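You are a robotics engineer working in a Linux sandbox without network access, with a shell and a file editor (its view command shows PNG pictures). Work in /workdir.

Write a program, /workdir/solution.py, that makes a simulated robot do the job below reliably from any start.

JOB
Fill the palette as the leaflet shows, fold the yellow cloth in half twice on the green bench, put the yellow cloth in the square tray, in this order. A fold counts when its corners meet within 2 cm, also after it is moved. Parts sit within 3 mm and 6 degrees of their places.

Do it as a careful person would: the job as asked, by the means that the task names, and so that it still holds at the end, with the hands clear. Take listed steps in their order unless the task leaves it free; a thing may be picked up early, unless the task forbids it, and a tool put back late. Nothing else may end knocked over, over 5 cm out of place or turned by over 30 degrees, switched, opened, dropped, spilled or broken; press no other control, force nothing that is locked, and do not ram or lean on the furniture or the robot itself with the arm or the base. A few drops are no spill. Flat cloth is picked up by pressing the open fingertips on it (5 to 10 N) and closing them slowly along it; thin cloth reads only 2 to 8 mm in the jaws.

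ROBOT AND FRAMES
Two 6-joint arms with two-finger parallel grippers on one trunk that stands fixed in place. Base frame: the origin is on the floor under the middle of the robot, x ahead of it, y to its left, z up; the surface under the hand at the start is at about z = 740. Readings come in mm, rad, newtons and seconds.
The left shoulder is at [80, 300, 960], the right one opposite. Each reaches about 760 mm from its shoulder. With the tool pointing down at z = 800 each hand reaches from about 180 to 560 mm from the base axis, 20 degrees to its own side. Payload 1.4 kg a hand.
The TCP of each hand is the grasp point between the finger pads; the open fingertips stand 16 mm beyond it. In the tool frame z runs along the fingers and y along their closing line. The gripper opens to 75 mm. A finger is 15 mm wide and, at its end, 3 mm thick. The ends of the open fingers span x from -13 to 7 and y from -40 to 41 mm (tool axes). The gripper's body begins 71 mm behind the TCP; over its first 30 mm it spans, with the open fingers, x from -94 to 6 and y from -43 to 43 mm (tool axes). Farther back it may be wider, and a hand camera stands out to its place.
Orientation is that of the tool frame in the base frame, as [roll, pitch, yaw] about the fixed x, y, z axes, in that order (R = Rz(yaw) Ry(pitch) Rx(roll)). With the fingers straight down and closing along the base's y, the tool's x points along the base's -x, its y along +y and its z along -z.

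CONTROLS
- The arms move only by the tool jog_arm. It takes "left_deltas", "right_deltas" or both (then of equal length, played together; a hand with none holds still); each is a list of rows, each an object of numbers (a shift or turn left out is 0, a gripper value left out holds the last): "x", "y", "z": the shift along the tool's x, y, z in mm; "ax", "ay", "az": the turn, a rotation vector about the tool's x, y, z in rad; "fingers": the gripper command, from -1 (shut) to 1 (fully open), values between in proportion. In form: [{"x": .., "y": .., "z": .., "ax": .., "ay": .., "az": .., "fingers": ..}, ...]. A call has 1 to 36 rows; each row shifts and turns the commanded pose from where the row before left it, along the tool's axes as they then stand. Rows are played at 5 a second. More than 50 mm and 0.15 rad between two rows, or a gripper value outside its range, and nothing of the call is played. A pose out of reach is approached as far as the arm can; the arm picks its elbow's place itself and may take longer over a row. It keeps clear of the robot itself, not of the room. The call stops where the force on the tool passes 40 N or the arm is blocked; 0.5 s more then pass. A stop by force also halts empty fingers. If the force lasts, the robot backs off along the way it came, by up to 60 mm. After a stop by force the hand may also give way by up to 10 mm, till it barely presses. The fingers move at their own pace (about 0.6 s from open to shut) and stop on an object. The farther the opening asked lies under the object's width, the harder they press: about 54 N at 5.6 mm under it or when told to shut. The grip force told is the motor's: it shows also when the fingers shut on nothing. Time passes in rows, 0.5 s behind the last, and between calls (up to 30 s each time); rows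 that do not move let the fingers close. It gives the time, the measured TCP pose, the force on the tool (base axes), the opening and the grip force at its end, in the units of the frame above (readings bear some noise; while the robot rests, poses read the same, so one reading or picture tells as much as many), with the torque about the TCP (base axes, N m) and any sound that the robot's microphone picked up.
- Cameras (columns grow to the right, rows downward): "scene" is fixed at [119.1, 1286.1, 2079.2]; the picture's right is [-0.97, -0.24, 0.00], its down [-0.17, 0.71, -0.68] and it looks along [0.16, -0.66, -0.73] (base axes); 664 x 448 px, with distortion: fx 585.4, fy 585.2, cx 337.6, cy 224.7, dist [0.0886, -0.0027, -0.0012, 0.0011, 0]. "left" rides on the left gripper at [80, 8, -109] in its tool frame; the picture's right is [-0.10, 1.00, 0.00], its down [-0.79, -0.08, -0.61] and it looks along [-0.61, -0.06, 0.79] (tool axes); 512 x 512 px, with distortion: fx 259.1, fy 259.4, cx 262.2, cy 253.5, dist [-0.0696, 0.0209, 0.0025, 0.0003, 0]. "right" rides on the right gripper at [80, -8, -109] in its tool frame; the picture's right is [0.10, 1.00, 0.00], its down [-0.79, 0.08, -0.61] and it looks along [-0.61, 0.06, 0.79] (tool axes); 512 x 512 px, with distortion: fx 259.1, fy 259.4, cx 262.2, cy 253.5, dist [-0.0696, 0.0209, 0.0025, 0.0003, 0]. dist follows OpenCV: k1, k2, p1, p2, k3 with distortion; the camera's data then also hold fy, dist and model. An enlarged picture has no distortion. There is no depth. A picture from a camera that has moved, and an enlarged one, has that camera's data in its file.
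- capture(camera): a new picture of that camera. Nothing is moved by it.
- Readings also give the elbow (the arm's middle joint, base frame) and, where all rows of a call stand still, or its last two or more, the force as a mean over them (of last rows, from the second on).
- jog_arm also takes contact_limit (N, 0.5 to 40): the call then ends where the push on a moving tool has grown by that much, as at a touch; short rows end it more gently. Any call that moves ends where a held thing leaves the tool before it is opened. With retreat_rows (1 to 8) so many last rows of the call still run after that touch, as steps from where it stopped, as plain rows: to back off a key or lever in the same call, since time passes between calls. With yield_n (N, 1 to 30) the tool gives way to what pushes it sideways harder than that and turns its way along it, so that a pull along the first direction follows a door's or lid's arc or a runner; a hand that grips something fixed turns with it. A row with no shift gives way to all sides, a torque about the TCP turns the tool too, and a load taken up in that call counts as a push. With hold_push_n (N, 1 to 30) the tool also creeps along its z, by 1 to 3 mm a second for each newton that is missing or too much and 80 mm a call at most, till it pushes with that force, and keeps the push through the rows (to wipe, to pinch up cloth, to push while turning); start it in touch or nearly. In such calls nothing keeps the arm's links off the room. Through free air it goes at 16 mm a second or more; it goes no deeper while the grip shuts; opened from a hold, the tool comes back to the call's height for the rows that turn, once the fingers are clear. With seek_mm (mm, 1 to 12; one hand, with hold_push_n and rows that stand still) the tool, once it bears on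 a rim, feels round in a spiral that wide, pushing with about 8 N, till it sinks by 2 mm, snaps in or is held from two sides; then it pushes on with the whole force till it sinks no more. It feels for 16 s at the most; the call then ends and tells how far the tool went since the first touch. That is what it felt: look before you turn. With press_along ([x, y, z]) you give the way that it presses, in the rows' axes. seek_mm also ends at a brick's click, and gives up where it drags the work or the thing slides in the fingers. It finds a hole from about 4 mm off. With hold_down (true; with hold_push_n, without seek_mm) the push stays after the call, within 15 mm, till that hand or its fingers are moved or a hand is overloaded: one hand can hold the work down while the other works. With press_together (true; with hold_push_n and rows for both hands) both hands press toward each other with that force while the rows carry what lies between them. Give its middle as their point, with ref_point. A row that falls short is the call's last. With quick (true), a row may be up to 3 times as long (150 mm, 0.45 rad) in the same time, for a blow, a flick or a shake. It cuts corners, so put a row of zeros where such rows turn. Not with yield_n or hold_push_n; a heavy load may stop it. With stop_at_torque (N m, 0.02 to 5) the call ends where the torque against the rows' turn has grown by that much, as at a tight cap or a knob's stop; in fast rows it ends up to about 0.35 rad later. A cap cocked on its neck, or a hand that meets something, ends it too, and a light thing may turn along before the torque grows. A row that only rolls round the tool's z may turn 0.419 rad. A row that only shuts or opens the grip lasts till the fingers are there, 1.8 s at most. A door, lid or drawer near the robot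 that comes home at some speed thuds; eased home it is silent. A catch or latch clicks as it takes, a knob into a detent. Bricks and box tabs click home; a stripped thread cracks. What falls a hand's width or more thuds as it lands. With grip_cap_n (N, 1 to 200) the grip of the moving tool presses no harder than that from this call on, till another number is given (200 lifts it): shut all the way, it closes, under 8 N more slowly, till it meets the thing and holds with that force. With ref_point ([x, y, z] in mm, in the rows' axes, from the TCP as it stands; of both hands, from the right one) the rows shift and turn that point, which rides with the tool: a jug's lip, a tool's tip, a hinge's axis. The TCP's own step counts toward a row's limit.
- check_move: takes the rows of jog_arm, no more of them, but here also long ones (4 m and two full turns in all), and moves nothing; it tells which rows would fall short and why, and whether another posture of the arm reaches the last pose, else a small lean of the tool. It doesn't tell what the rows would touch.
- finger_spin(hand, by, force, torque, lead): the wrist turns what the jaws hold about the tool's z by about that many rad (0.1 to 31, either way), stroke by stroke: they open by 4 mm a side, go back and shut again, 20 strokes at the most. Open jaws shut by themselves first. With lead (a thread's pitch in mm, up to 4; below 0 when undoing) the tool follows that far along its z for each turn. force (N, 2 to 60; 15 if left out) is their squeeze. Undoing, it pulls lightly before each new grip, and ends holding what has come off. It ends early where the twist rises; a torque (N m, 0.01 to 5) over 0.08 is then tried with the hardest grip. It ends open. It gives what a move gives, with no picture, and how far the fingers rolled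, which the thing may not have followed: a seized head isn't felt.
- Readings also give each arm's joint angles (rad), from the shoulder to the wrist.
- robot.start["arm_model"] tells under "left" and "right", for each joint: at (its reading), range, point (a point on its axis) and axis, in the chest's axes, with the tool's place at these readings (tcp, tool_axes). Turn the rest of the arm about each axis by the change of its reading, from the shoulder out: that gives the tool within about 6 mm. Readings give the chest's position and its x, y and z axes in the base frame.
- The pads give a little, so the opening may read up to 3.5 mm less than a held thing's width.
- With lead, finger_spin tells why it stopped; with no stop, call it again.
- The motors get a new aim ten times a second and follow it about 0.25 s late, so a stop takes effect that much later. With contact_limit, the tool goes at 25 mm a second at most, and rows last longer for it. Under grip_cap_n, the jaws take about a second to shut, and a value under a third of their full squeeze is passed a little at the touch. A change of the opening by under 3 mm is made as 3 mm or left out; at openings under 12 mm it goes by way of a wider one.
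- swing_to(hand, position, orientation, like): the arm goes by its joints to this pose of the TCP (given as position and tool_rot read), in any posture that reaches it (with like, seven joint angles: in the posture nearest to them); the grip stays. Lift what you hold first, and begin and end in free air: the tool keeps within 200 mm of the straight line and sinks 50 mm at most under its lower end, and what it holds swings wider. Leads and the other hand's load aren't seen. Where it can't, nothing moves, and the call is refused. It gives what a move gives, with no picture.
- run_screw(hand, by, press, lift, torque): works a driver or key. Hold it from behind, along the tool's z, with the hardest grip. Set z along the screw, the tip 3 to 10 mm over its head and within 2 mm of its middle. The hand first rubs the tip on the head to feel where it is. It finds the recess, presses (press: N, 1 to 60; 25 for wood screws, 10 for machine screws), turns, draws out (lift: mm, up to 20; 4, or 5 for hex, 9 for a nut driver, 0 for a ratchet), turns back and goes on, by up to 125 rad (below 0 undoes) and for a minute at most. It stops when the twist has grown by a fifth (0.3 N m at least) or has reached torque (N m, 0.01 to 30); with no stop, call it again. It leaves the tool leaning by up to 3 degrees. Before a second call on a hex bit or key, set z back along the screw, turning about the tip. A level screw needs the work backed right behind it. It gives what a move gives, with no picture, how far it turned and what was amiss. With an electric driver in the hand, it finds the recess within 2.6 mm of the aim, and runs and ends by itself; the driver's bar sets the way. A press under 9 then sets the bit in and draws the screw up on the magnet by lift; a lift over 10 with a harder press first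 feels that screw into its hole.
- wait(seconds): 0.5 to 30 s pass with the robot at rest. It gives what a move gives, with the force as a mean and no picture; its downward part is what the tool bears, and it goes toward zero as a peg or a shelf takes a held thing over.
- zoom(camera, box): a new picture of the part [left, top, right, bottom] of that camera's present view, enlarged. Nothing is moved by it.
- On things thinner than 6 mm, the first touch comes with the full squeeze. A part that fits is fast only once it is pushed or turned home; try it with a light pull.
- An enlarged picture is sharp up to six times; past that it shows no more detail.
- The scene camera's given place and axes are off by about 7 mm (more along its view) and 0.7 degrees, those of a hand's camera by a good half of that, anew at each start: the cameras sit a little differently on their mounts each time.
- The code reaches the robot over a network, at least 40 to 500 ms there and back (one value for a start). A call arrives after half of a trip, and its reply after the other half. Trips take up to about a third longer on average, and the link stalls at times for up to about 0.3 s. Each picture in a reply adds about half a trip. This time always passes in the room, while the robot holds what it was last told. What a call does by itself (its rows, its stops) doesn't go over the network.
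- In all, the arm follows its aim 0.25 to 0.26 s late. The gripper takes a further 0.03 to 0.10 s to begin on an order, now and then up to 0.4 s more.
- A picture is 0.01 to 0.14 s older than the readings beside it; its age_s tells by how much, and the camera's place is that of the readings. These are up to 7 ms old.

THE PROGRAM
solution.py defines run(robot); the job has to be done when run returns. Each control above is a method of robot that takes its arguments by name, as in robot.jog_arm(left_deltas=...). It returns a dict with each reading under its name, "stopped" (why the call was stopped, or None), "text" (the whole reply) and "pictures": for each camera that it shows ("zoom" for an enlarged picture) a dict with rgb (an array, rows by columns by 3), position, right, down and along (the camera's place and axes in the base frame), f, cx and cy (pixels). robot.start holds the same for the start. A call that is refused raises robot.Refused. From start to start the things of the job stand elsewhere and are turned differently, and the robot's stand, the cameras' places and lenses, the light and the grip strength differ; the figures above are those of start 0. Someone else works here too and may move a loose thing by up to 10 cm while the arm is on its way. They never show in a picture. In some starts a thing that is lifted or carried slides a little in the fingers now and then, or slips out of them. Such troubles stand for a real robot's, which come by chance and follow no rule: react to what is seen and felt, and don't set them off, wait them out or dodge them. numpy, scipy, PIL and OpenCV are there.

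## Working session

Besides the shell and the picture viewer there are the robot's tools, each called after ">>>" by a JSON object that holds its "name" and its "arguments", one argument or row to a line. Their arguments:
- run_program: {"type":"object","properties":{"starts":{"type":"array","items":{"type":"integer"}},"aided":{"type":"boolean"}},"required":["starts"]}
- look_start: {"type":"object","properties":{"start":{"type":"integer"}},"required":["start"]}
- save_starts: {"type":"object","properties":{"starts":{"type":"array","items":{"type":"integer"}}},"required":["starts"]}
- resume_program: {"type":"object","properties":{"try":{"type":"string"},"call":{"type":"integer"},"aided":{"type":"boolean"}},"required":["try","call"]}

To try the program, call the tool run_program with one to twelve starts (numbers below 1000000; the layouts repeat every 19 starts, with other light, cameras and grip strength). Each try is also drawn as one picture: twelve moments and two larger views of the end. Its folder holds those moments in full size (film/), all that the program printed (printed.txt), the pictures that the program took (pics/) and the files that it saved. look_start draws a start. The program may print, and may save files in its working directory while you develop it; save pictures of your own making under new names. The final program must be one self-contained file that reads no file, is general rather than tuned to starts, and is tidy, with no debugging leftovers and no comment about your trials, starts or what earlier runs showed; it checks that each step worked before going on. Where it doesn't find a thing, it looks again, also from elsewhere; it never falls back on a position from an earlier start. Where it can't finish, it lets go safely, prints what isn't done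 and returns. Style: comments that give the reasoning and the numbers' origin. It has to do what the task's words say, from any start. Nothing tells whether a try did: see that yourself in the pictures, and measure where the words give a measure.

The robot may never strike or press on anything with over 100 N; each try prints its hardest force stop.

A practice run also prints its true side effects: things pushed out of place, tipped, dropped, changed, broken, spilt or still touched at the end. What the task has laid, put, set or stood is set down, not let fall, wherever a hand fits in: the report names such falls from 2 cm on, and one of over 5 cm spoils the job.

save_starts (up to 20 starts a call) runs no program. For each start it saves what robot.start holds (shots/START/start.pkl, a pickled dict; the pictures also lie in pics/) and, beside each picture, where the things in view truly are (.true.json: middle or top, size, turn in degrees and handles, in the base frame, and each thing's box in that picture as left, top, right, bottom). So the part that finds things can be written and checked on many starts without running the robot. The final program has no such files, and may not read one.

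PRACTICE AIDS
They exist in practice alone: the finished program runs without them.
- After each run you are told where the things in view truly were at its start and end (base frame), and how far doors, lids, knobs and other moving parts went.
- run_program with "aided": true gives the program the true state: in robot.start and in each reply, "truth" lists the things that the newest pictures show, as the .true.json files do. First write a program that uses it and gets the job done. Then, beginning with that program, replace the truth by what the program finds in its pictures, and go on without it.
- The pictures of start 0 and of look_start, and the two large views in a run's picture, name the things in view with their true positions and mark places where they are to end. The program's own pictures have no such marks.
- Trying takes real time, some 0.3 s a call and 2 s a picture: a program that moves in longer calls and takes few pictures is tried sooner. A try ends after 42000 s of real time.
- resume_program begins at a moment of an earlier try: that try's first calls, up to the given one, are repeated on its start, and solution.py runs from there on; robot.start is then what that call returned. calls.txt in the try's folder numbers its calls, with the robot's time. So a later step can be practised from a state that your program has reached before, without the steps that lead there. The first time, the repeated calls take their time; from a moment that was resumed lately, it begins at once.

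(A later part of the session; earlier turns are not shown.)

```bash
cd /workdir && cat exp/planD.py && cat exp/e34.py && wc -l src/*.py
```

```text
def mid_pose(F,arm,tips,far,lean,back=0.0,along=False):
    "jaws along `far` (or along the strip), leant outward by `lean` or more, and toward the robot by `back`"
    way=np.cross(UP,far)
    for more,out in sorted(((m/20,o/20) for m in range(-3,14) for o in range(-6,14)),key=lambda e:abs(e[0])+abs(e[1])+2*max(0,-e[0])):
        if along: T=pitched(on_tips(tips,hand_down(heading(far),back+out)),way*arm.side,lean+more*(tips[2]>BENCH+15))
        else: T=pitched(on_tips(tips,hand_down(heading(far)-arm.side*np.pi/2,lean+more)),-far,back+out*(back>0 or tips[2]>BENCH+15))
        if F.bench.allows(arm,T,BENCH+30,0.05,36): return T
    raise Disturbed('mid pose out of reach')
def end_middle(c,way,far,sign):
    P=c.points; x=P@far*sign; out=[]
    for s in (1,-1):
        half=P[(P-c.middle)@way*s>110]; xs=half@far*sign; part=half[xs>xs.max()-45]; y=part@way*s
        rows=np.round(part@far/4); out.append(s*np.median([y[rows==r].max() for r in np.unique(rows)]))
    y=np.mean(out); band=P[abs(P@way-y)<10]
    return at_height(way*y+far*sign*(band@far*sign).max(),BENCH)
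def rim_plough(F,arm,site,into,far,opening,lean=0.0,lead=2.0):
    rig=F.rig
    for _ in range(3):
        stand=lambda p:mid_pose(F,arm,p+into*(opening/2-BEYOND),far,lean)
        rig.move(arm,above(arm,BENCH+45,stand(site)),opening=opening)
        rim=outermost(rig.look(arm,site,200),site,-into,40,8)
        if rim is None: raise Disturbed('no rim')
        note('  rim',arm.name,site,rim); site=site+into*((rim-site)@into); before=own(); T=stand(site)
        down=pinch(rig,arm,T,opening,PRESS+2,into,2*LAYER,lead)
        note('  PLOUGH',arm.name,opening,'w',arm.width,'down',tips_of(down)-tips_of(T),'slid',tips_of(arm.pose)-tips_of(down),'lean',round(np.arccos(-T[2,2]),2),(own()-before)[IDX].astype(int).tolist())
        at=at_height(tips_of(arm.pose),BENCH); rig.move(arm,above(arm,tips_of(arm.pose)[2]+12,arm.pose),step=10); note('   w',arm.width)
        if arm.width>1.5: return at
        F.let_go([arm]); opening+=4
    raise Disturbed('no catch')
def fold_middle(F,along,shift,quick,bite,drag):
    rig,c=F.rig,F.cloth; L,R=rig.arms; fr=c.frame(); way=unit(fr[2]+fr[3]-fr[0]-fr[1]); far=np.cross(way,UP)
    N_,C_=end_middle(c,way,far,-1),end_middle(c,way,far,1); note('  middles',N_,C_,'true',own().mean(0))
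    N_=N_+way*shift[0]; C_=C_+way*shift[1]
    rig.move_both({R:[above(R),mid_pose(F,R,N_+UP*110-way*20,far,0)],L:[above(L),mid_pose(F,L,C_+way*170+UP*110,far,0,0,along)]},opening=40)
    at={R:rim_plough(F,R,N_,far,far,bite)}
    room=(0.5,0.42)
    rig.move(R,mid_pose(F,R,at[R]+UP*20,far,*room),step=12); report('  leant')
    if along:
        T=mid_pose(F,L,C_-far*15,far,0,0,True); rig.move(L,above(L,BENCH+45,T),opening=44); rig.look(L,C_,200); before=own()
        down=pinch(rig,L,T,44,PRESS+2,way,0,0.0); at[L]=at_height(tips_of(L.pose),BENCH)
        note('  PINCH w',L.width,'down',tips_of(down)-tips_of(T),'slid',tips_of(L.pose)-tips_of(down),'lean',round(np.arccos(-T[2,2]),2),(own()-before)[IDX].astype(int).tolist())
    else: at[L]=rim_plough(F,L,C_,-far,far,36,0.3)
    mid=(at[L]+at[R])/2; half=(at[L]-at[R])@far/2-1; end=at_height([F.hem+82,F.place[1]-drag],BENCH); X=np.array([1.,0,0]); Y=np.array([0,1.,0])
    def poses(p,f,late):
        return {R:mid_pose(F,R,p-f*half,f,0.4+0.12*late,0.42),L:mid_pose(F,L,p+f*half,f,0.15*(1-late) if along else 0.4-0.1*late,0,along)}
    def go(*st,**k):
        P=[poses(*s) for s in st]; rig.move_both({a:[p[a] for p in P] for a in rig.arms},loaded=True,**k)
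    go((mid+UP*35,far,0),(mid+UP*110,far,0),step=22); report('  tent')
    go((mid+UP*190,far,0),(end+Y*(drag+140)+UP*190,X,0),step=25); rig.wait(1.0); report('  HANG'); note('   tips',[tips_of(a.pose) for a in rig.arms],L.width,R.width)
    scene_at(rig,end+Y*(drag+140)+UP*90,380); rig.look(R); rig.look(L)
    go((end+Y*(drag+80)+UP*168,X,0.1),(end+Y*(drag+20)+UP*122,X,0.4),(end+Y*(drag-35)+UP*62,X,0.7),step=35,quick=quick); report('  swung'); scene_at(rig,end+Y*100,380)
    go((end+Y*20+UP*32,X,1),(end+UP*22,X,1),step=20); report('  laid'); note('   tips',[tips_of(a.pose) for a in rig.arms],[round(np.arccos(-a.pose[2,2]),2) for a in rig.arms]); rig.look(R); rig.look(L)
    rig.fingers(rig.arms,32,2)
    rig.move_both({a:[a.within_reach(shifted(a.pose,-Y*22+UP*10)),a.within_reach(shifted(a.pose,-Y*30+UP*60))] for a in rig.arms},step=15); report('  free')
    draw_back(rig)
    return end+[-77,150,0]
ORDER=[19,6,9,2,10,21,25,14,28,38,44,47]; N=ORDER.index(START) if START in ORDER and 'N' not in os.environ else int(os.environ.get('N',0))
PLAN='abU'[N%3]; K=N//3
DEV_BITE=36; DEV_ALONG=32; DEV_FLAP2=2; DEV_H2=14; DEV_PITCH=0.8; DEV_PAT=4; DEV_LEAD=2.0
DEV_RIGHT_FIRST=0; DEV_SPAN=128; DEV_SHORT_R=48; DEV_RISE=12; DEV_BITE4=40
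DEV_WAY=[[(0.03,36),(0.12,52)],[(0.5,55)],[(0.85,48)],[(0.94,40),(1,26)]]
if PLAN!='U': STAGGER=0.0
def second(F):
    if PLAN=='U': return F.fold_again()
    return fold_middle(F,PLAN=='b',(8,0) if PLAN=='b' else (8,14),bool(K%2),[36,30][K//2],95)
def main(rig,pal):
    LIMIT[:]=[rig.robot.time+800,3,time.time()-T0+1500]; F=Folder(rig,pal); L,R=rig.arms; I=lambda D:np.round(D).astype(int).tolist(); now=lambda:('call',rig.robot.calls,round(time.time()-T0))
    TAG[0]='room'; F.make_room(); mid=F.bench.grid.points(BENCH)[F.bench.cloth].mean(0); dev_clear(F)
    if not spread_and_fold(F,mid,3): print('not flat'); return
    mid=at_height([F.hem+80,F.place[1]],BENCH); c=see(F,mid); D=report('FOLD1'); print(PLAN,'rounds',ROUND[0],'fold1',I(D[:2]),*now())
    if D[1]>75: return
    TAG[0]='fold2'; low=second(F); TAG[0]='stack'; D=report('FOLD2'); print('fold2',I(D[-1]),*now()); inspect(F,L,low,level(0.75*np.pi)); c=see(F,low+[75,-75,0])
    if D[-1]>60 or PLAN!='U': return
    TAG[0]='tray'; F.put_in_tray(); print('tray',I(report('TRAY')[-1]),*now())
    TAG[0]='intray'; rig.move(R,parked(R)); inspect(F,L,stack(),level(0.75*np.pi)); rig.move(L,above(L),parked(L))
    print(F.tray[:3,3],TRUTH['square tray']['centre']); slide_tray(rig,F.bench,F.tray,F.tray_home); print('home',I(report('HOME')[-1]))
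   357 src/10_base.py
   163 src/20_view.py
   246 src/30_calib.py
   239 src/35_bench.py
   225 src/40_pans.py
   319 src/45_fill.py
    49 src/50_tray.py
   188 src/60_clothsee.py
   591 src/70_fold.py
  2377 total
```

```bash
cd /workdir && cat src/70_fold.py
```

```text
# ------------------------------------------------------------------ spreading and folding the cloth

PRESS = 7.0   # N, within the 5 to 10 that flat cloth needs
BEYOND = 6.0  # the outer finger stands on the bench this far beyond the cloth, and ploughs its rim into the jaws
ASIDE = 25.0  # an edge is held this far from its corner
FLAP = {"left": 29.0, "right": 23.0}  # so much cloth lies ahead of the jaws once it has unrolled from them
STAGGER = 4.0  # the top layer is laid this far to the left, for in the second fold it has the shorter way
LAYER = 1.0   # the cloth's thickness under a finger
ONE_LAYER = 2.85  # a loop of one layer reads 1.6 to 2.8 mm in the jaws
PARTINGS = np.array([level(angle) for angle in np.pi / 2 + 0.15 * np.arange(-8, 9)])
# More lean toward the other hand, and lean away from the robot.
EASINGS = sorted(((lean, out) for lean in np.arange(-5, 8) / 10 for out in np.arange(10) / 10), key=lambda easing: abs(easing[0]) + easing[1])


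def extents(arm, T):
    """How far a hand, its wrist and its shoulder reach toward the other arm's side, for each of the PARTINGS."""
    wrist = apply(arm.read_of(T), -WRIST_TO_TCP)
    along = arm.side * np.vstack([apply(T, hand_points(42)), wrist, arm.base]) @ PARTINGS.T
    along[-2:] -= 75  # with a gap of 35 mm, the wrists stay 10 mm farther apart than the robot demands
    return -along.min(0)


class Hold:
    """Where the fingertips are to stand at an end of the cloth, and along which heading the jaws close there."""

    def __init__(self, end, turn):
        """At a flat corner they plough the edge that leaves its diagonal at `turn`; anything else they take from both sides."""
        self.end = end
        self.lean = self.floor = None  # the hand's lean, and the fingertips' height as read on the bench
        if end.flat:
            self.opening, self.aside, self.across, self.along = 36.0, ASIDE, heading(end.inward) - turn, level(heading(end.inward) + turn)
        else:
            self.opening, self.aside, self.across, self.along = 44.0, 13.0, heading(end.inward) + np.pi / 2, end.inward
        self.tips = end.point + self.along * self.aside + level(self.across) * (self.opening / 2 - BEYOND) * end.flat

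    def moved_by(self, view):
        """How far from its place a picture from close by shows the end; None if it isn't there."""
        end = self.end
        last = outermost(view, end.point + UP * end.height, -end.inward, 32)
        if last is not None and not end.flat:
            places = yellow_near(view, last, 36) - last
            aside = places[places @ end.inward < 17] @ level(self.across)
            last = last + level(self.across) * (aside.min() + aside.max()) / 2
            self.opening = np.clip(np.ptp(aside) + 14, 34, 56)
        return None if last is None else at_height(last - end.point, 0)


class TopHold(Hold):
    """A hold on the top layer alone, well behind a near corner of the doubled cloth."""

    def __init__(self, corner, along, onward):
        self.end, self.along, self.across = End(corner, onward, 0), along, heading(onward)
        self.opening, self.tips = 36.0, corner + along * 30 + onward * 50

    def moved_by(self, view):
        return np.zeros(3)


class Folder:
    """Spreads the cloth between palette and tray, folds it twice and lays it in the tray."""

    def __init__(self, rig, palette):
        self.rig, self.palette = rig, palette
        self.bench = self.tray = self.tray_home = self.cloth = None
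        self.place = None  # the middle of the spread cloth
        self.hem = None    # the x of the folded cloth's near edge
        self.line = None   # the y midway between the hands that hold it
        self.holds = {}
        self.used = []     # places where the jaws have just let go of the cloth
        self.far_next = False

    # ---- making room

    def make_room(self):
        """Chooses where the cloth is to lie, and slides the tray to the right of that place."""
        for _ in range(3):
            bench = self.bench = survey(self.rig, self.palette)
            self.tray = find_tray(bench.views)
            self.tray_home = self.tray if self.tray_home is None else self.tray_home
            points = bench.grid.points(BENCH)
            self.hem = max(bench.near + 35, 285)  # nearer than that, a hand's camera meets the robot
            x, y = points[..., 0], points[..., 1]
            off_tray = np.abs(apply(inverse(self.tray), points)[..., :2]).max(2) > TRAY_HALF + 25
            board = ndimage.binary_opening(bench.wood & off_tray & (bench.to_cloth > 12), iterations=4)
            left_end = y[(bench.palette | board) & (x > 240) & (x < self.hem + SIDE) & (y > 0)].min(initial=400)
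            # The tray's middle stays 50 mm from the bench's end, which pictures show up to 15 mm too far out.
            last, apart = bench.right_end + 65, TRAY_HALF + 75 + SIDE / 2
            middle = min(left_end - SIDE / 2 - 10, 65)
            # Where the leaflet stands close, the open cloth has to lie nearer than the folded one.
            far = bench.far[abs(y[:, 0] - middle) < SIDE / 2].min()
            self.place = np.array([np.clip(far - SIDE - 10, max(bench.near + 35, 245), self.hem) + SIDE / 2, middle, BENCH])
            goal = pose([self.hem + 86, max(last, min(middle - apart, self.tray[1, 3])), TRAY_FLOOR])
            note('room', self.place, 'tray', self.tray[:3, 3], round(heading(self.tray[:3, 0]), 2), 'goal', goal[:3, 3], 'true', TRUTH['square tray']['centre'], 'end', round(bench.right_end))  #dev
            if norm(goal[:3, 3] - self.tray[:3, 3]) < 20 and abs(heading(self.tray[:3, 0])) < 0.12:
                return
            slide_tray(self.rig, bench, self.tray, goal)
        raise Disturbed("the tray doesn't make way")

    # ---- taking hold

    def ways_to(self, arm, hold):
        """The poses, each with its cost, in which the fingers come down on a hold beside the palette and the tray."""
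        ways = []
        for turn in (0, 0.2, -0.2) if hold.end.flat else (0, 0.3, -0.3, 0.6, -0.6, 0.9, -0.9):
            for cost, T in stances(self.bench, arm, hold.tips, hold.across + turn):
                fingers = apply(T, finger_points(hold.opening))
                on_palette = within(*apply(inverse(self.palette), fingers).T[:2], np.add(PALETTE_HALF, 3))
                on_wall = abs(np.abs(apply(inverse(self.tray), fingers)[:, :2]).max(1) - TRAY_HALF + 3) < 8
                if not (on_palette | on_wall).any():
                    ways.append((cost + 0.9 * abs(turn), T))
        return ways

    def grips_for(self, holds):
        """The cheapest stances ({arm: pose}) for holds ({arm: Hold}) that leave a gap between the hands, or None."""
        arms, costs, poses = self.rig.arms, [], []
        tips = [holds[arm].tips if arm in holds else tips_of(arm.pose) for arm in arms]
        for arm in arms:
            # Each hand has to face the other one, or the edge between them twists.
            line = unit(tips[1] - tips[0]) * arm.side
            ways = [(cost, T) for cost, T in self.ways_to(arm, holds[arm]) if level(yaw_of(T)) @ line > -0.2] if arm in holds else [(0, arm.pose)]
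            costs.append([cost for cost, _ in ways])
            poses.append([T for _, T in ways])
        if not all(poses):
            return None
        reach = [np.array([extents(arm, T) for T in each]) for arm, each in zip(arms, poses)]
        cost = np.add.outer(*costs)
        cost[(reach[0][:, None] + reach[1][None]).min(2) > -35] = np.inf
        best = np.unravel_index(cost.argmin(), cost.shape)
        return {arm: each[index] for arm, each, index in zip(arms, poses, best) if arm in holds} if cost[best] < np.inf else None

    def pairs(self):
        """Pairs of ends, the likeliest neighbouring corners first: (holds, 1 if the cloth lies on the robot's side of them, else -1)."""
        cloth, pairs = self.cloth, []
        ends = cloth.ends()
        for left, right in ((a, b) for a in ends for b in ends if a.point[1] > b.point[1] + 60):
            line = right.point - left.point
            beyond = np.mean((cloth.points - left.point) @ np.cross(UP, line) > 0)
            # Neighbours are at most a side apart, and have most of the cloth on one side of their line.
            cost = 3.5 * max(0, min(beyond, 1 - beyond) - 0.2) + 4 * (norm(line) > SIDE + 25) - norm(line) / 180
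            cost += 1.2 * max(0, abs(heading(line) + np.pi / 2) - 0.4)
            # A pleat or twist that was held only falls out when the cloth hangs from its other ends.
            cost += sum(0.9 * any(norm(end.point - point) < 70 for point in self.used) - end.merit for end in (left, right))
            way = 1 if beyond < 0.5 else -1
            # Laid down away from the robot, the cloth turns its untouched corners to the hands.
            pairs.append((cost - 0.25 * way, {self.rig.left: Hold(left, way * np.pi / 4), self.rig.right: Hold(right, -way * np.pi / 4)}, way))
        return [pair[1:] for pair in sorted(pairs, key=lambda pair: pair[0])]

    def catch(self, arm, T, hold):
        """Pinches an end of the cloth, after a close look at it, till the jaws hold it."""
        rig = self.rig
        for _ in range(3):
            rig.move(arm, above(arm, BENCH + 40, T), opening=hold.opening)
            moved = hold.moved_by(rig.look(arm, hold.end.point, 140))
            note('  sight', arm.name, hold.end.flat, hold.end.point, moved, 'true', min(own() - hold.end.point, key=norm), 'log', len(LOG) - 1)  #dev
            if moved is None:
                self.used.append(hold.end.point)
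                raise Disturbed("the cloth isn't where it was")
            hold.tips, hold.end.point = hold.tips + moved, hold.end.point + moved
            T = (self.grips_for({arm: hold}) or {arm: eased(arm, shifted(T, moved))})[arm]
            if norm(rot_vector(T[:3, :3].T @ arm.pose[:3, :3])) > 0.2:
                rig.move(arm, above(arm, BENCH + 40, T))
            pinch(rig, arm, T, hold.opening, PRESS)
            slid, w0 = tips_of(arm.pose) - tips_of(T), arm.width  #dev
            hold.floor, hold.aside = tips_of(arm.pose)[2], (tips_of(arm.pose) - hold.end.point) @ hold.along
            rig.play({arm: [above(arm, BENCH + 22, arm.pose)]}, step=10)
            note('  pinch', arm.name, 'slid', slid, 'w', w0, arm.width, 'lean', round(np.arccos(-T[2, 2]), 2), 'yaw', round(yaw_of(T) / DEG), 'held', min(apply(inverse(arm.pose), own()), key=norm))  #dev
            if arm.width > 1.2:
                hold.lean = np.arcsin(T[:3, 2] @ level(yaw_of(T)))
                self.holds[arm] = hold
                return
            rig.fingers([arm], 30, 2)
            rig.move(arm, above(arm, BENCH + 40, arm.pose), step=15)
            hold.tips, hold.opening = hold.tips + (level(hold.across) if hold.end.flat else hold.end.inward) * 3, hold.opening + 6
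        raise Disturbed("the jaws don't catch the cloth")

    def take(self, holds):
        """Brings the hands in from their own sides and takes the holds, the doubtful one first; tells whether they get at them."""
        grips = self.grips_for(holds)
        if grips is None:
            return False
        note('TAKE', [(a.name, bool(h.end.flat), round(float(h.end.merit), 1), int(norm(own() - h.end.point).argmin()), round(norm(own() - h.end.point).min())) for a, h in holds.items()])  #dev
        wide = {arm: arm.within_reach(shifted(T, [0, arm.side * 50, 110])) for arm, T in grips.items()}
        self.rig.move_both({arm: [above(arm), wide[arm], above(arm, BENCH + 70, T)] for arm, T in grips.items()}, opening=40)
        for arm in sorted(grips, key=lambda arm: holds[arm].end.flat):
            self.catch(arm, grips[arm], holds[arm])
        return True

    def let_go(self, arms, opening=30):
        self.rig.fingers(arms, opening, 2)
        self.rig.move_both({arm: [above(arm, tips_of(arm.pose)[2] + 45, arm.pose)] for arm in arms}, step=20)

    def put_down(self):
        """After a mishap: lowers what the hands still hold onto the middle of the bench, and lets go of it."""
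        rig = self.rig
        holding = [arm for arm in rig.arms if arm.opening == 0 and arm.width > 0.3 and tips_of(arm.pose)[2] > BENCH + 60]
        if holding:
            half = np.clip(self.span() / 2, 120, 135) if len(holding) == 2 else 0
            if len(holding) == 1:
                rig.fingers([rig.other(holding[0])], 30, 2)
                step_aside(rig, rig.other(holding[0]), 150)
            rig.play({arm: [arm.within_reach(leaning(arm, self.place + [x, arm.side * half, up], -arm.side * (np.pi / 2 if half else 0), 0.03))
                            for x, up in ((-100, 240), (60, 25))] for arm in holding}, step=30)
        rig.fingers(rig.arms, 30, 2)
        for arm in sorted(rig.arms, key=lambda arm: -tips_of(arm.pose)[2]):
            step_aside(rig, arm, 50)

    def span(self):
        return norm(tips_of(self.rig.left.pose) - tips_of(self.rig.right.pose))

    def offset(self):
        """How far the middle of the held edge lies to the left of the point midway between the hands."""
        return sum(arm.side * hold.aside for arm, hold in self.holds.items()) / 2

    def holding(self, arm, tips, along=0.0):
        """A hand's pose with the cloth between it and the other one; the held edge is square to the heading `along`."""
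        for more, out in EASINGS:
            T = on_tips(tips, rot_y(-out) @ hand_down(along - arm.side * np.pi / 2, max(self.holds[arm].lean, 0.1) + more))
            if self.bench.allows(arm, T, BENCH + 38, 0.05, 0) and extents(arm, T)[len(PARTINGS) // 2] + arm.side * self.line < -17:
                return T
        raise Disturbed("the cloth's place is out of reach")

    def carry(self, half, *stations, step=25, **options):
        """Both hands go through stations (x, height over the bench), `half` to each side of the line."""
        self.rig.move_both({arm: [self.holding(arm, np.array([x, self.line + arm.side * half, BENCH + up])) for x, up in stations]
                            for arm in self.rig.arms}, step=step, loaded=True, **options)
        if min(arm.width for arm in self.rig.arms) < 0.3:
            raise Disturbed("the cloth slipped out of a hand")

    def hang(self, x):
        """Lifts the cloth clear of the bench and draws its held edge out; gives half the distance between the hands."""
        rig, holds = self.rig, self.holds.values()
        self.line = self.place[1] - self.offset()
        # Between two flat corners the edge's length is known, and it needn't be pulled taut.
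        most = SIDE / 2 + (3 - np.mean([hold.aside for hold in holds])) * all(hold.end.flat for hold in holds)
        half = np.clip(self.span() / 2 - 8, 80, most)
        middle = np.mean([tips_of(arm.pose) for arm in rig.arms], axis=0)
        rig.move_both({arm: [above(arm, BENCH + 70, arm.pose)] for arm in rig.arms}, step=25)
        self.carry(half, (np.clip(middle[0], 330, 430), 190), (x, SIDE + 5), step=35)
        # The joints give about 1.5 mm a newton, so hands that stay 5 mm behind pull with some 3 N.
< truncated lines 242-366 >
... return None
        line = corners[arms[0]] - corners[arms[1]]
        if abs(norm(line) - SIDE) > 18 or abs(line[0]) > 55:
            note('  bad hem', line)  #dev
            return None
        # Cloth doesn't slide on cloth, so the fold has to roll to its place while the upper half is still in the air.
        self.over_hem(corners, half, (60, 98), (40, 74))
        report('  near')  #dev
        return self.sight_hem(corners, 36) or corners

    def let_unroll(self, poses, way):
        """Lets go of borders with the fingers pointing ahead, so that their loops open before their rims touch down."""
        rig = self.rig
        poses = {arm: pitched(T, -way, 0.6) for arm, T in poses.items()}
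        rig.move_both({arm: [T] for arm, T in poses.items()}, step=12)
        rig.settle(poses, 2, 2)
        report('  over'); note('   tips', [tips_of(arm.pose) for arm in rig.arms], 'floor', [round(self.holds[a].floor) for a in rig.arms])  #dev
        # The hind finger stands while the jaws open.
        poses = {arm: shifted(T, T[:3, 1] * np.sign(T[:3, 1] @ way) * 18) for arm, T in poses.items()}
        rig.move_both({arm: [T] for arm, T in poses.items()}, step=18, opening=40)
        rig.move_both({arm: [shifted(T, -T[:3, 2] * 30), above(arm, BENCH + 65, shifted(T, -T[:3, 2] * 30))] for arm, T in poses.items()}, step=15)

    def fold_once(self, half):
        """Lays the lower half of the hanging cloth on the bench and the upper half onto it; tells whether it could."""
        rig = self.rig
        TAG[0] = 'fold1'  #dev
        for _ in range(2):
            corners = self.lay_hem(half)
            if corners:
                break
            self.carry(half, (self.hem + 140, 200), (self.hem + 20, SIDE + 20), step=35)
            rig.wait(1.0)
        else:
            return False
        self.let_unroll(self.over_hem(corners, half, (20, 44), (9, 25), (0, 8), step=14), np.cross(UP, unit(corners[rig.left] - corners[rig.right])))
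        report('DROPPED')  #dev
        self.corners = corners
        return True

    def unfold(self):
        """Takes the doubled cloth up by its top layer, and lays it out with the other edge toward the robot."""
        frame = self.cloth.frame()
        way = unit(frame[3] - frame[0])
        if not self.take({arm: TopHold(corner, -way * arm.side, np.cross(way, UP)) for arm, corner in zip(self.rig.arms, (frame[3], frame[0]))}):
            raise Disturbed("the hands can't get at the cloth")
        self.lay_out(self.hang(self.place[0] - 100), 1)

    # ---- the second fold, and the tray

    def sideways(self, arm, tips, way, pitch=0.0, lean=0.0):
        """A hand's pose with the jaws closing along `way`, and pitched toward it; more, or leant outward, where the reach needs it."""
        for more, out in EASINGS:
            T = pitched(on_tips(tips, hand_down(heading(way) - np.pi / 2, lean + out)), way, pitch + arm.side * more)
            if more >= 0 and self.bench.allows(arm, T, BENCH + 33, 0.05, 24):
                return T
        raise Disturbed("a point is out of reach")

    def ploughing(self, arm, rim, way, opening, lean=0.0, yaw=0.0):
        """The level stance from which a hand ploughs a rim; it is turned, and at last leant, where the reach needs it."""
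        for more, turn in sorted(((more, turn) for more in np.arange(14) / 20 for turn in np.arange(-5, 5) / 10), key=lambda each: each[0] + 0.4 * abs(each[1])):
            closing = level(heading(way) + yaw + turn)
            T = on_tips(rim + closing * (opening / 2 - BEYOND - 4 * abs(yaw + turn)), hand_down(heading(closing) - np.pi / 2, lean + more))
            stroke = [pitched(shifted(T, closing * go + UP * up), -closing, tilt) for go, up, tilt in ((0, -8, 0.05), (0, 14, 0.05), (opening / 3, 0, 0.17))]
            if all(self.bench.allows(arm, each, BENCH + 10, 0.03, opening) for each in stroke):
                return T
        raise Disturbed("the cloth's rim is out of reach")

    def plough(self, arm, corner, along, way, opening, layers, least, **stance):
        """Takes all layers at the cloth's right edge, `along` it from a corner, till the jaws read `least`; `way` points into the cloth.

        Gives the corner's place, on the flat cloth, from the line that the jaws hold.
        """
        rig = self.rig
        for _ in range(3):
            rig.move(arm, above(arm, BENCH + 45, self.ploughing(arm, corner + along, way, opening, **stance)), opening=opening)
            view = rig.look(arm, corner + along, 200)
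            corner = outermost(view, corner, -unit(way + unit(along)), 65)
            rim = None if corner is None else outermost(view, corner + along, -way, 40, 8)
            if rim is None:
                raise Disturbed("the cloth isn't where it was")
            corner = at_height(corner, BENCH)
            corner = corner + way * ((rim - corner) @ way)
            note('  rim', arm.name, 'corner', corner, 'log', len(LOG) - 1); before = own()  #dev
            T = self.ploughing(arm, corner + along, way, opening, **stance)
            # The cloth stays with the inner finger from where that comes down.
            down = pinch(rig, arm, T, opening, PRESS + 2, level(yaw_of(T) + np.pi / 2), LAYER * layers, DEV_LEAD)
            held = at_height(corner - tips_of(down) - down[:3, 1] * opening / 2, 0)
            note('  PLOUGH', arm.name, opening, 'w', arm.width, 'down', tips_of(down) - tips_of(T), 'slid', tips_of(arm.pose) - tips_of(down), 'lean', round(np.arccos(-T[2, 2]), 2), round(yaw_of(T), 2), (own() - before)[IDX].astype(int).tolist(), 'corner', held[:2], 'held', DEV_HELD(arm))  #dev
            rig.play({arm: [above(arm, tips_of(arm.pose)[2] + 14, arm.pose)]}, step=10)
            if arm.width > least:
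                return held
            self.let_go([arm])
            opening += 4
        raise Disturbed("the jaws don't catch the cloth")

    def sight_corner(self, arm, guess, way, onward, reach):
        """Where a corner of the cloth would lie if it were flat, from its two edges; these run back from it against `way` and along `onward`."""
        view = self.rig.look(arm, guess + (onward - way) * 20, 230)
        tip = outermost(view, guess, unit(way - onward), reach)
        if tip is None:
            return None
        edges = [outermost(view, tip + along * 40, out, 35, 6) for along, out in ((-way, -onward), (onward, way))]
        note('   sight', arm.name, 'tip', tip, 'edges', edges, 'true', min(own(), key=lambda p: norm(p - tip) + p[2]), 'log', len(LOG) - 1)  #dev
        hem, side = (tip if edge is None else edge for edge in edges)
        return at_height(hem + way * ((side - hem) @ way), BENCH)

    def fold_again(self):
        """Turns the right half of the doubled cloth over onto the left half, like a page; gives the place of the corners.

        The left hand takes the two corners: it can end with its fingers pointing back along the
        page, which then slides out of them without a bend. The right hand takes the first fold's end.
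        """
        rig, frame = self.rig, self.cloth.frame()
        left, right = rig.arms
        way, lower = unit(frame[2] + frame[3] - frame[0] - frame[1]), frame[3]
        far = np.cross(way, UP)
        rig.move_both({left: [above(left), self.sideways(left, frame[0] + way * 60 + far * 30 + UP * 110, way)],
                       right: [above(right), self.sideways(right, frame[1] - way * 130 + UP * 110, way, 0, -0.3)]}, opening=40)
        corner = self.plough(left, frame[0], far * DEV_ALONG, way, DEV_BITE, 2, 1.5)
        starts = {left: at_height(tips_of(left.pose), BENCH)}
        rig.move(left, self.sideways(left, starts[left] + way * 8 + UP * 28, way, 0.15), step=12)
        report('  lifted'); note('   held', DEV_HELD(left)); rig.look(left, starts[left] + corner * 0.6, 130)  #dev
        # Pitched to the left, this hand makes room for the other one. It draws the fold's end along a little.
        rig.move(left, self.sideways(left, starts[left] + way * 30 + UP * 34, way, 0.68, 0.1), step=12)
        self.plough(right, frame[1] + (way - far) * 20, -far * 20, way, 38, 2, 1.2, lean=-0.2)
        starts[right] = at_height(tips_of(right.pose), BENCH) + far * 15
        # From the corners to each hand, once the page lies flat.
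        holds = {left: way * (corner @ way + DEV_FLAP2) - far * (corner @ far - 4), right: far * DEV_SPAN - way * DEV_SHORT_R}
        # How each hand is pitched and leant, at the start and at the end.
        turns = {left: np.array([(0.68, 0.1), (DEV_PITCH, 0.0)]), right: np.array([(-0.55, -0.2), (-0.6, 0.1)])}

        def over(short, up):
            """The hands' poses `short` of where the cloth in their jaws would end on the lower corners."""
            share = 1 - short / (SIDE - 64)
            return {arm: self.sideways(arm, start + share * (lower + holds[arm] - start) + UP * max(up, 26 * (arm is right)), way,
                                       *turns[arm][0] + share * (turns[arm][1] - turns[arm][0])) for arm, start in starts.items()}

        def go(*stations, step=22):
            rig.move_both({arm: [over(*station)[arm] for station in stations] for arm in rig.arms}, step=step)
            if min(left.width, right.width) < 1:
                raise Disturbed("the cloth slipped out of a hand")

        go((210, 60), step=15)
        report('  up'); note('   held', DEV_HELD(left))  #dev
        # The fold rolls only one way, so the page stays slack till the lower corners have been seen.
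        go((170, 88), (130, 96), (95, 88))
        seen = self.sight_corner(left, lower, way, far, 50)
        report('  close'); note('   lower', lower, 'seen', seen, 'holds', holds[left][:2], 'held', DEV_HELD(left))  #dev
        lower = lower if seen is None else seen
        go(*[(short, short + DEV_RISE) for short in (70, 50, 30)], (14, 14 + DEV_RISE / 2 + 6), (0, DEV_H2), step=14)
        rig.settle(over(0, DEV_H2), 2, 2)
        report('  over'); note('   tips', [tips_of(arm.pose) for arm in rig.arms], 'pitch %.2f %.2f' % (left.pose[:3, 2] @ way, right.pose[:3, 2] @ way)); rig.look(left, lower, 180)  #dev
        # The hind finger stands while the jaws open, and the fold's end unrolls ahead of it.
        T = right.within_reach(shifted(right.pose, right.pose[:3, 1] * 18))
        rig.move(right, T, step=9, opening=40)
        rig.move(right, right.within_reach(shifted(T, UP * 45 - way * 15)), right.within_reach(shifted(T, UP * 90 - way * 110)), step=20)
        report('  right off')  #dev
        T = shifted(left.pose, -left.pose[:3, 1] * 7)
        rig.move(left, T, step=7, opening=17)
        rig.move(left, shifted(T, way * 34 + UP * 12), shifted(T, way * 50 + UP * 50), step=10)
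        report('  free'); rig.look(left, lower, 180)  #dev
        rig.move_both({left: [above(left, BENCH + 100)], right: [above(right), parked(right)]})
        return lower

    def smooth(self, arm, corner, outward):
        """Brushes a corner that stands up down from inside, and presses the kink behind it flat."""
        rig = self.rig
        T = stance(self.bench, arm, corner - outward * 24, heading(outward))
        if T is None:
            return
        back = shifted(T, -outward * 35)
        rig.move(arm, above(arm, BENCH + 60), arm.within_reach(shifted(back, UP * 60)), opening=0)
        rig.move(arm, shifted(back, UP * 24), shifted(T, UP * 14), step=14)
        rig.send({arm: [row([0] * 3, [0] * 3, 0)] * 7}, hold_push_n=DEV_PAT, press_along=(-UP @ T[:3, :3]).tolist())
        arm.aim = arm.read
        report('  patting'); note('   tips', tips_of(arm.pose))  #dev
        rig.move(arm, above(arm, BENCH + 60, arm.pose), step=20)

    def put_in_tray(self):
        """Brings the tray up to the folded cloth, and draws the cloth over the wall by its last fold, where no corner is.

        Both ends of the fold are held: a loose end rolls along the bench, and takes the top layer with it.
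        """
        rig, frame = self.rig, self.cloth.frame()
        left, right = rig.arms
        way = unit(frame[2] + frame[3] - frame[0] - frame[1])
        goal = pose(at_height((frame[0] + frame[1]) / 2 - way * (TRAY_HALF + 25), TRAY_FLOOR), rot_z(heading(way) - np.pi / 2))
        goal[0, 3] = max(goal[0, 3], self.bench.near + TRAY_HALF - 15)
        rig.move(left, above(left), parked(left))
        slide_tray(rig, self.bench, self.tray, goal)
        self.tray = goal
        far = np.cross(way, UP)
        starts = {}
        if DEV_RIGHT_FIRST:
            rig.move_both({left: [self.sideways(left, frame[1] + way * 150 + UP * 110, way, 0.2)],
                           right: [self.sideways(right, frame[0] + far * 30 + UP * 110, way)]}, opening=40)
            self.plough(right, frame[0], far * 26, way, DEV_BITE4, 2, 2.0, yaw=-0.2)
            starts[right] = at_height(tips_of(right.pose), BENCH)
            report('  first on')  #dev
            rig.move(right, self.sideways(right, starts[right] - way * 14 + UP * 28, rot_z(-0.2) @ way, -0.95, 0.03), step=12)
            report('  pitched')  #dev
            self.plough(left, frame[1], -far * 28, way, DEV_BITE4, 2, 2.0, lean=-0.17, yaw=-0.3)
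            starts[left] = at_height(tips_of(left.pose), BENCH)
        else:
            rig.move_both({left: [self.sideways(left, frame[1] - far * 30 + UP * 110, way)],
                           right: [self.sideways(right, frame[0] - way * 160 + UP * 110, way, 0, 0.15)]}, opening=40)
            self.plough(left, frame[1], -far * 24, way, DEV_BITE4, 2, 2.0)
            starts[left] = at_height(tips_of(left.pose), BENCH)
            report('  first on')  #dev
            # Pitched to the left, this hand makes room for the other one.
            rig.move(left, self.sideways(left, starts[left] + way * 8 + UP * 22, way, 0.7, -0.15), step=12)
            report('  pitched')  #dev
            self.plough(right, frame[0], far * 26, way, DEV_BITE4, 2, 2.0, lean=0.1, yaw=-0.15)
            starts[right] = at_height(tips_of(right.pose), BENCH)
        inside = at_height(goal[:3, 3] - way * 56 - (starts[left] + starts[right]) / 2, 0)

        def go(*stations):
            rig.move_both({right: [self.sideways(right, starts[right] + share * inside + UP * up, way, -0.7 + 0.2 * share, 0.05) for share, up in stations],
                           left: [self.sideways(left, starts[left] + share * inside + UP * up, way, 0.35 + 0.2 * share, -0.1 + 0.2 * share) for share, up in stations]}, step=18)

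        for tag, stations in zip(('  lifted', '  wall', '  inside', '  laid'), DEV_WAY):
            go(*stations)
            report(tag); scene_at(rig, tips_of(right.pose) + [-40, 50, -30], 330)  #dev
        note('   tips', [tips_of(arm.pose) for arm in rig.arms], 'pitch %.2f %.2f' % (left.pose[:3, 2] @ way, right.pose[:3, 2] @ way), 'tray', self.tray[:3, 3], TRUTH['square tray']['centre'], 'w', left.width, right.width)  #dev
        self.let_go(rig.arms, 26)
        draw_back(rig)
```

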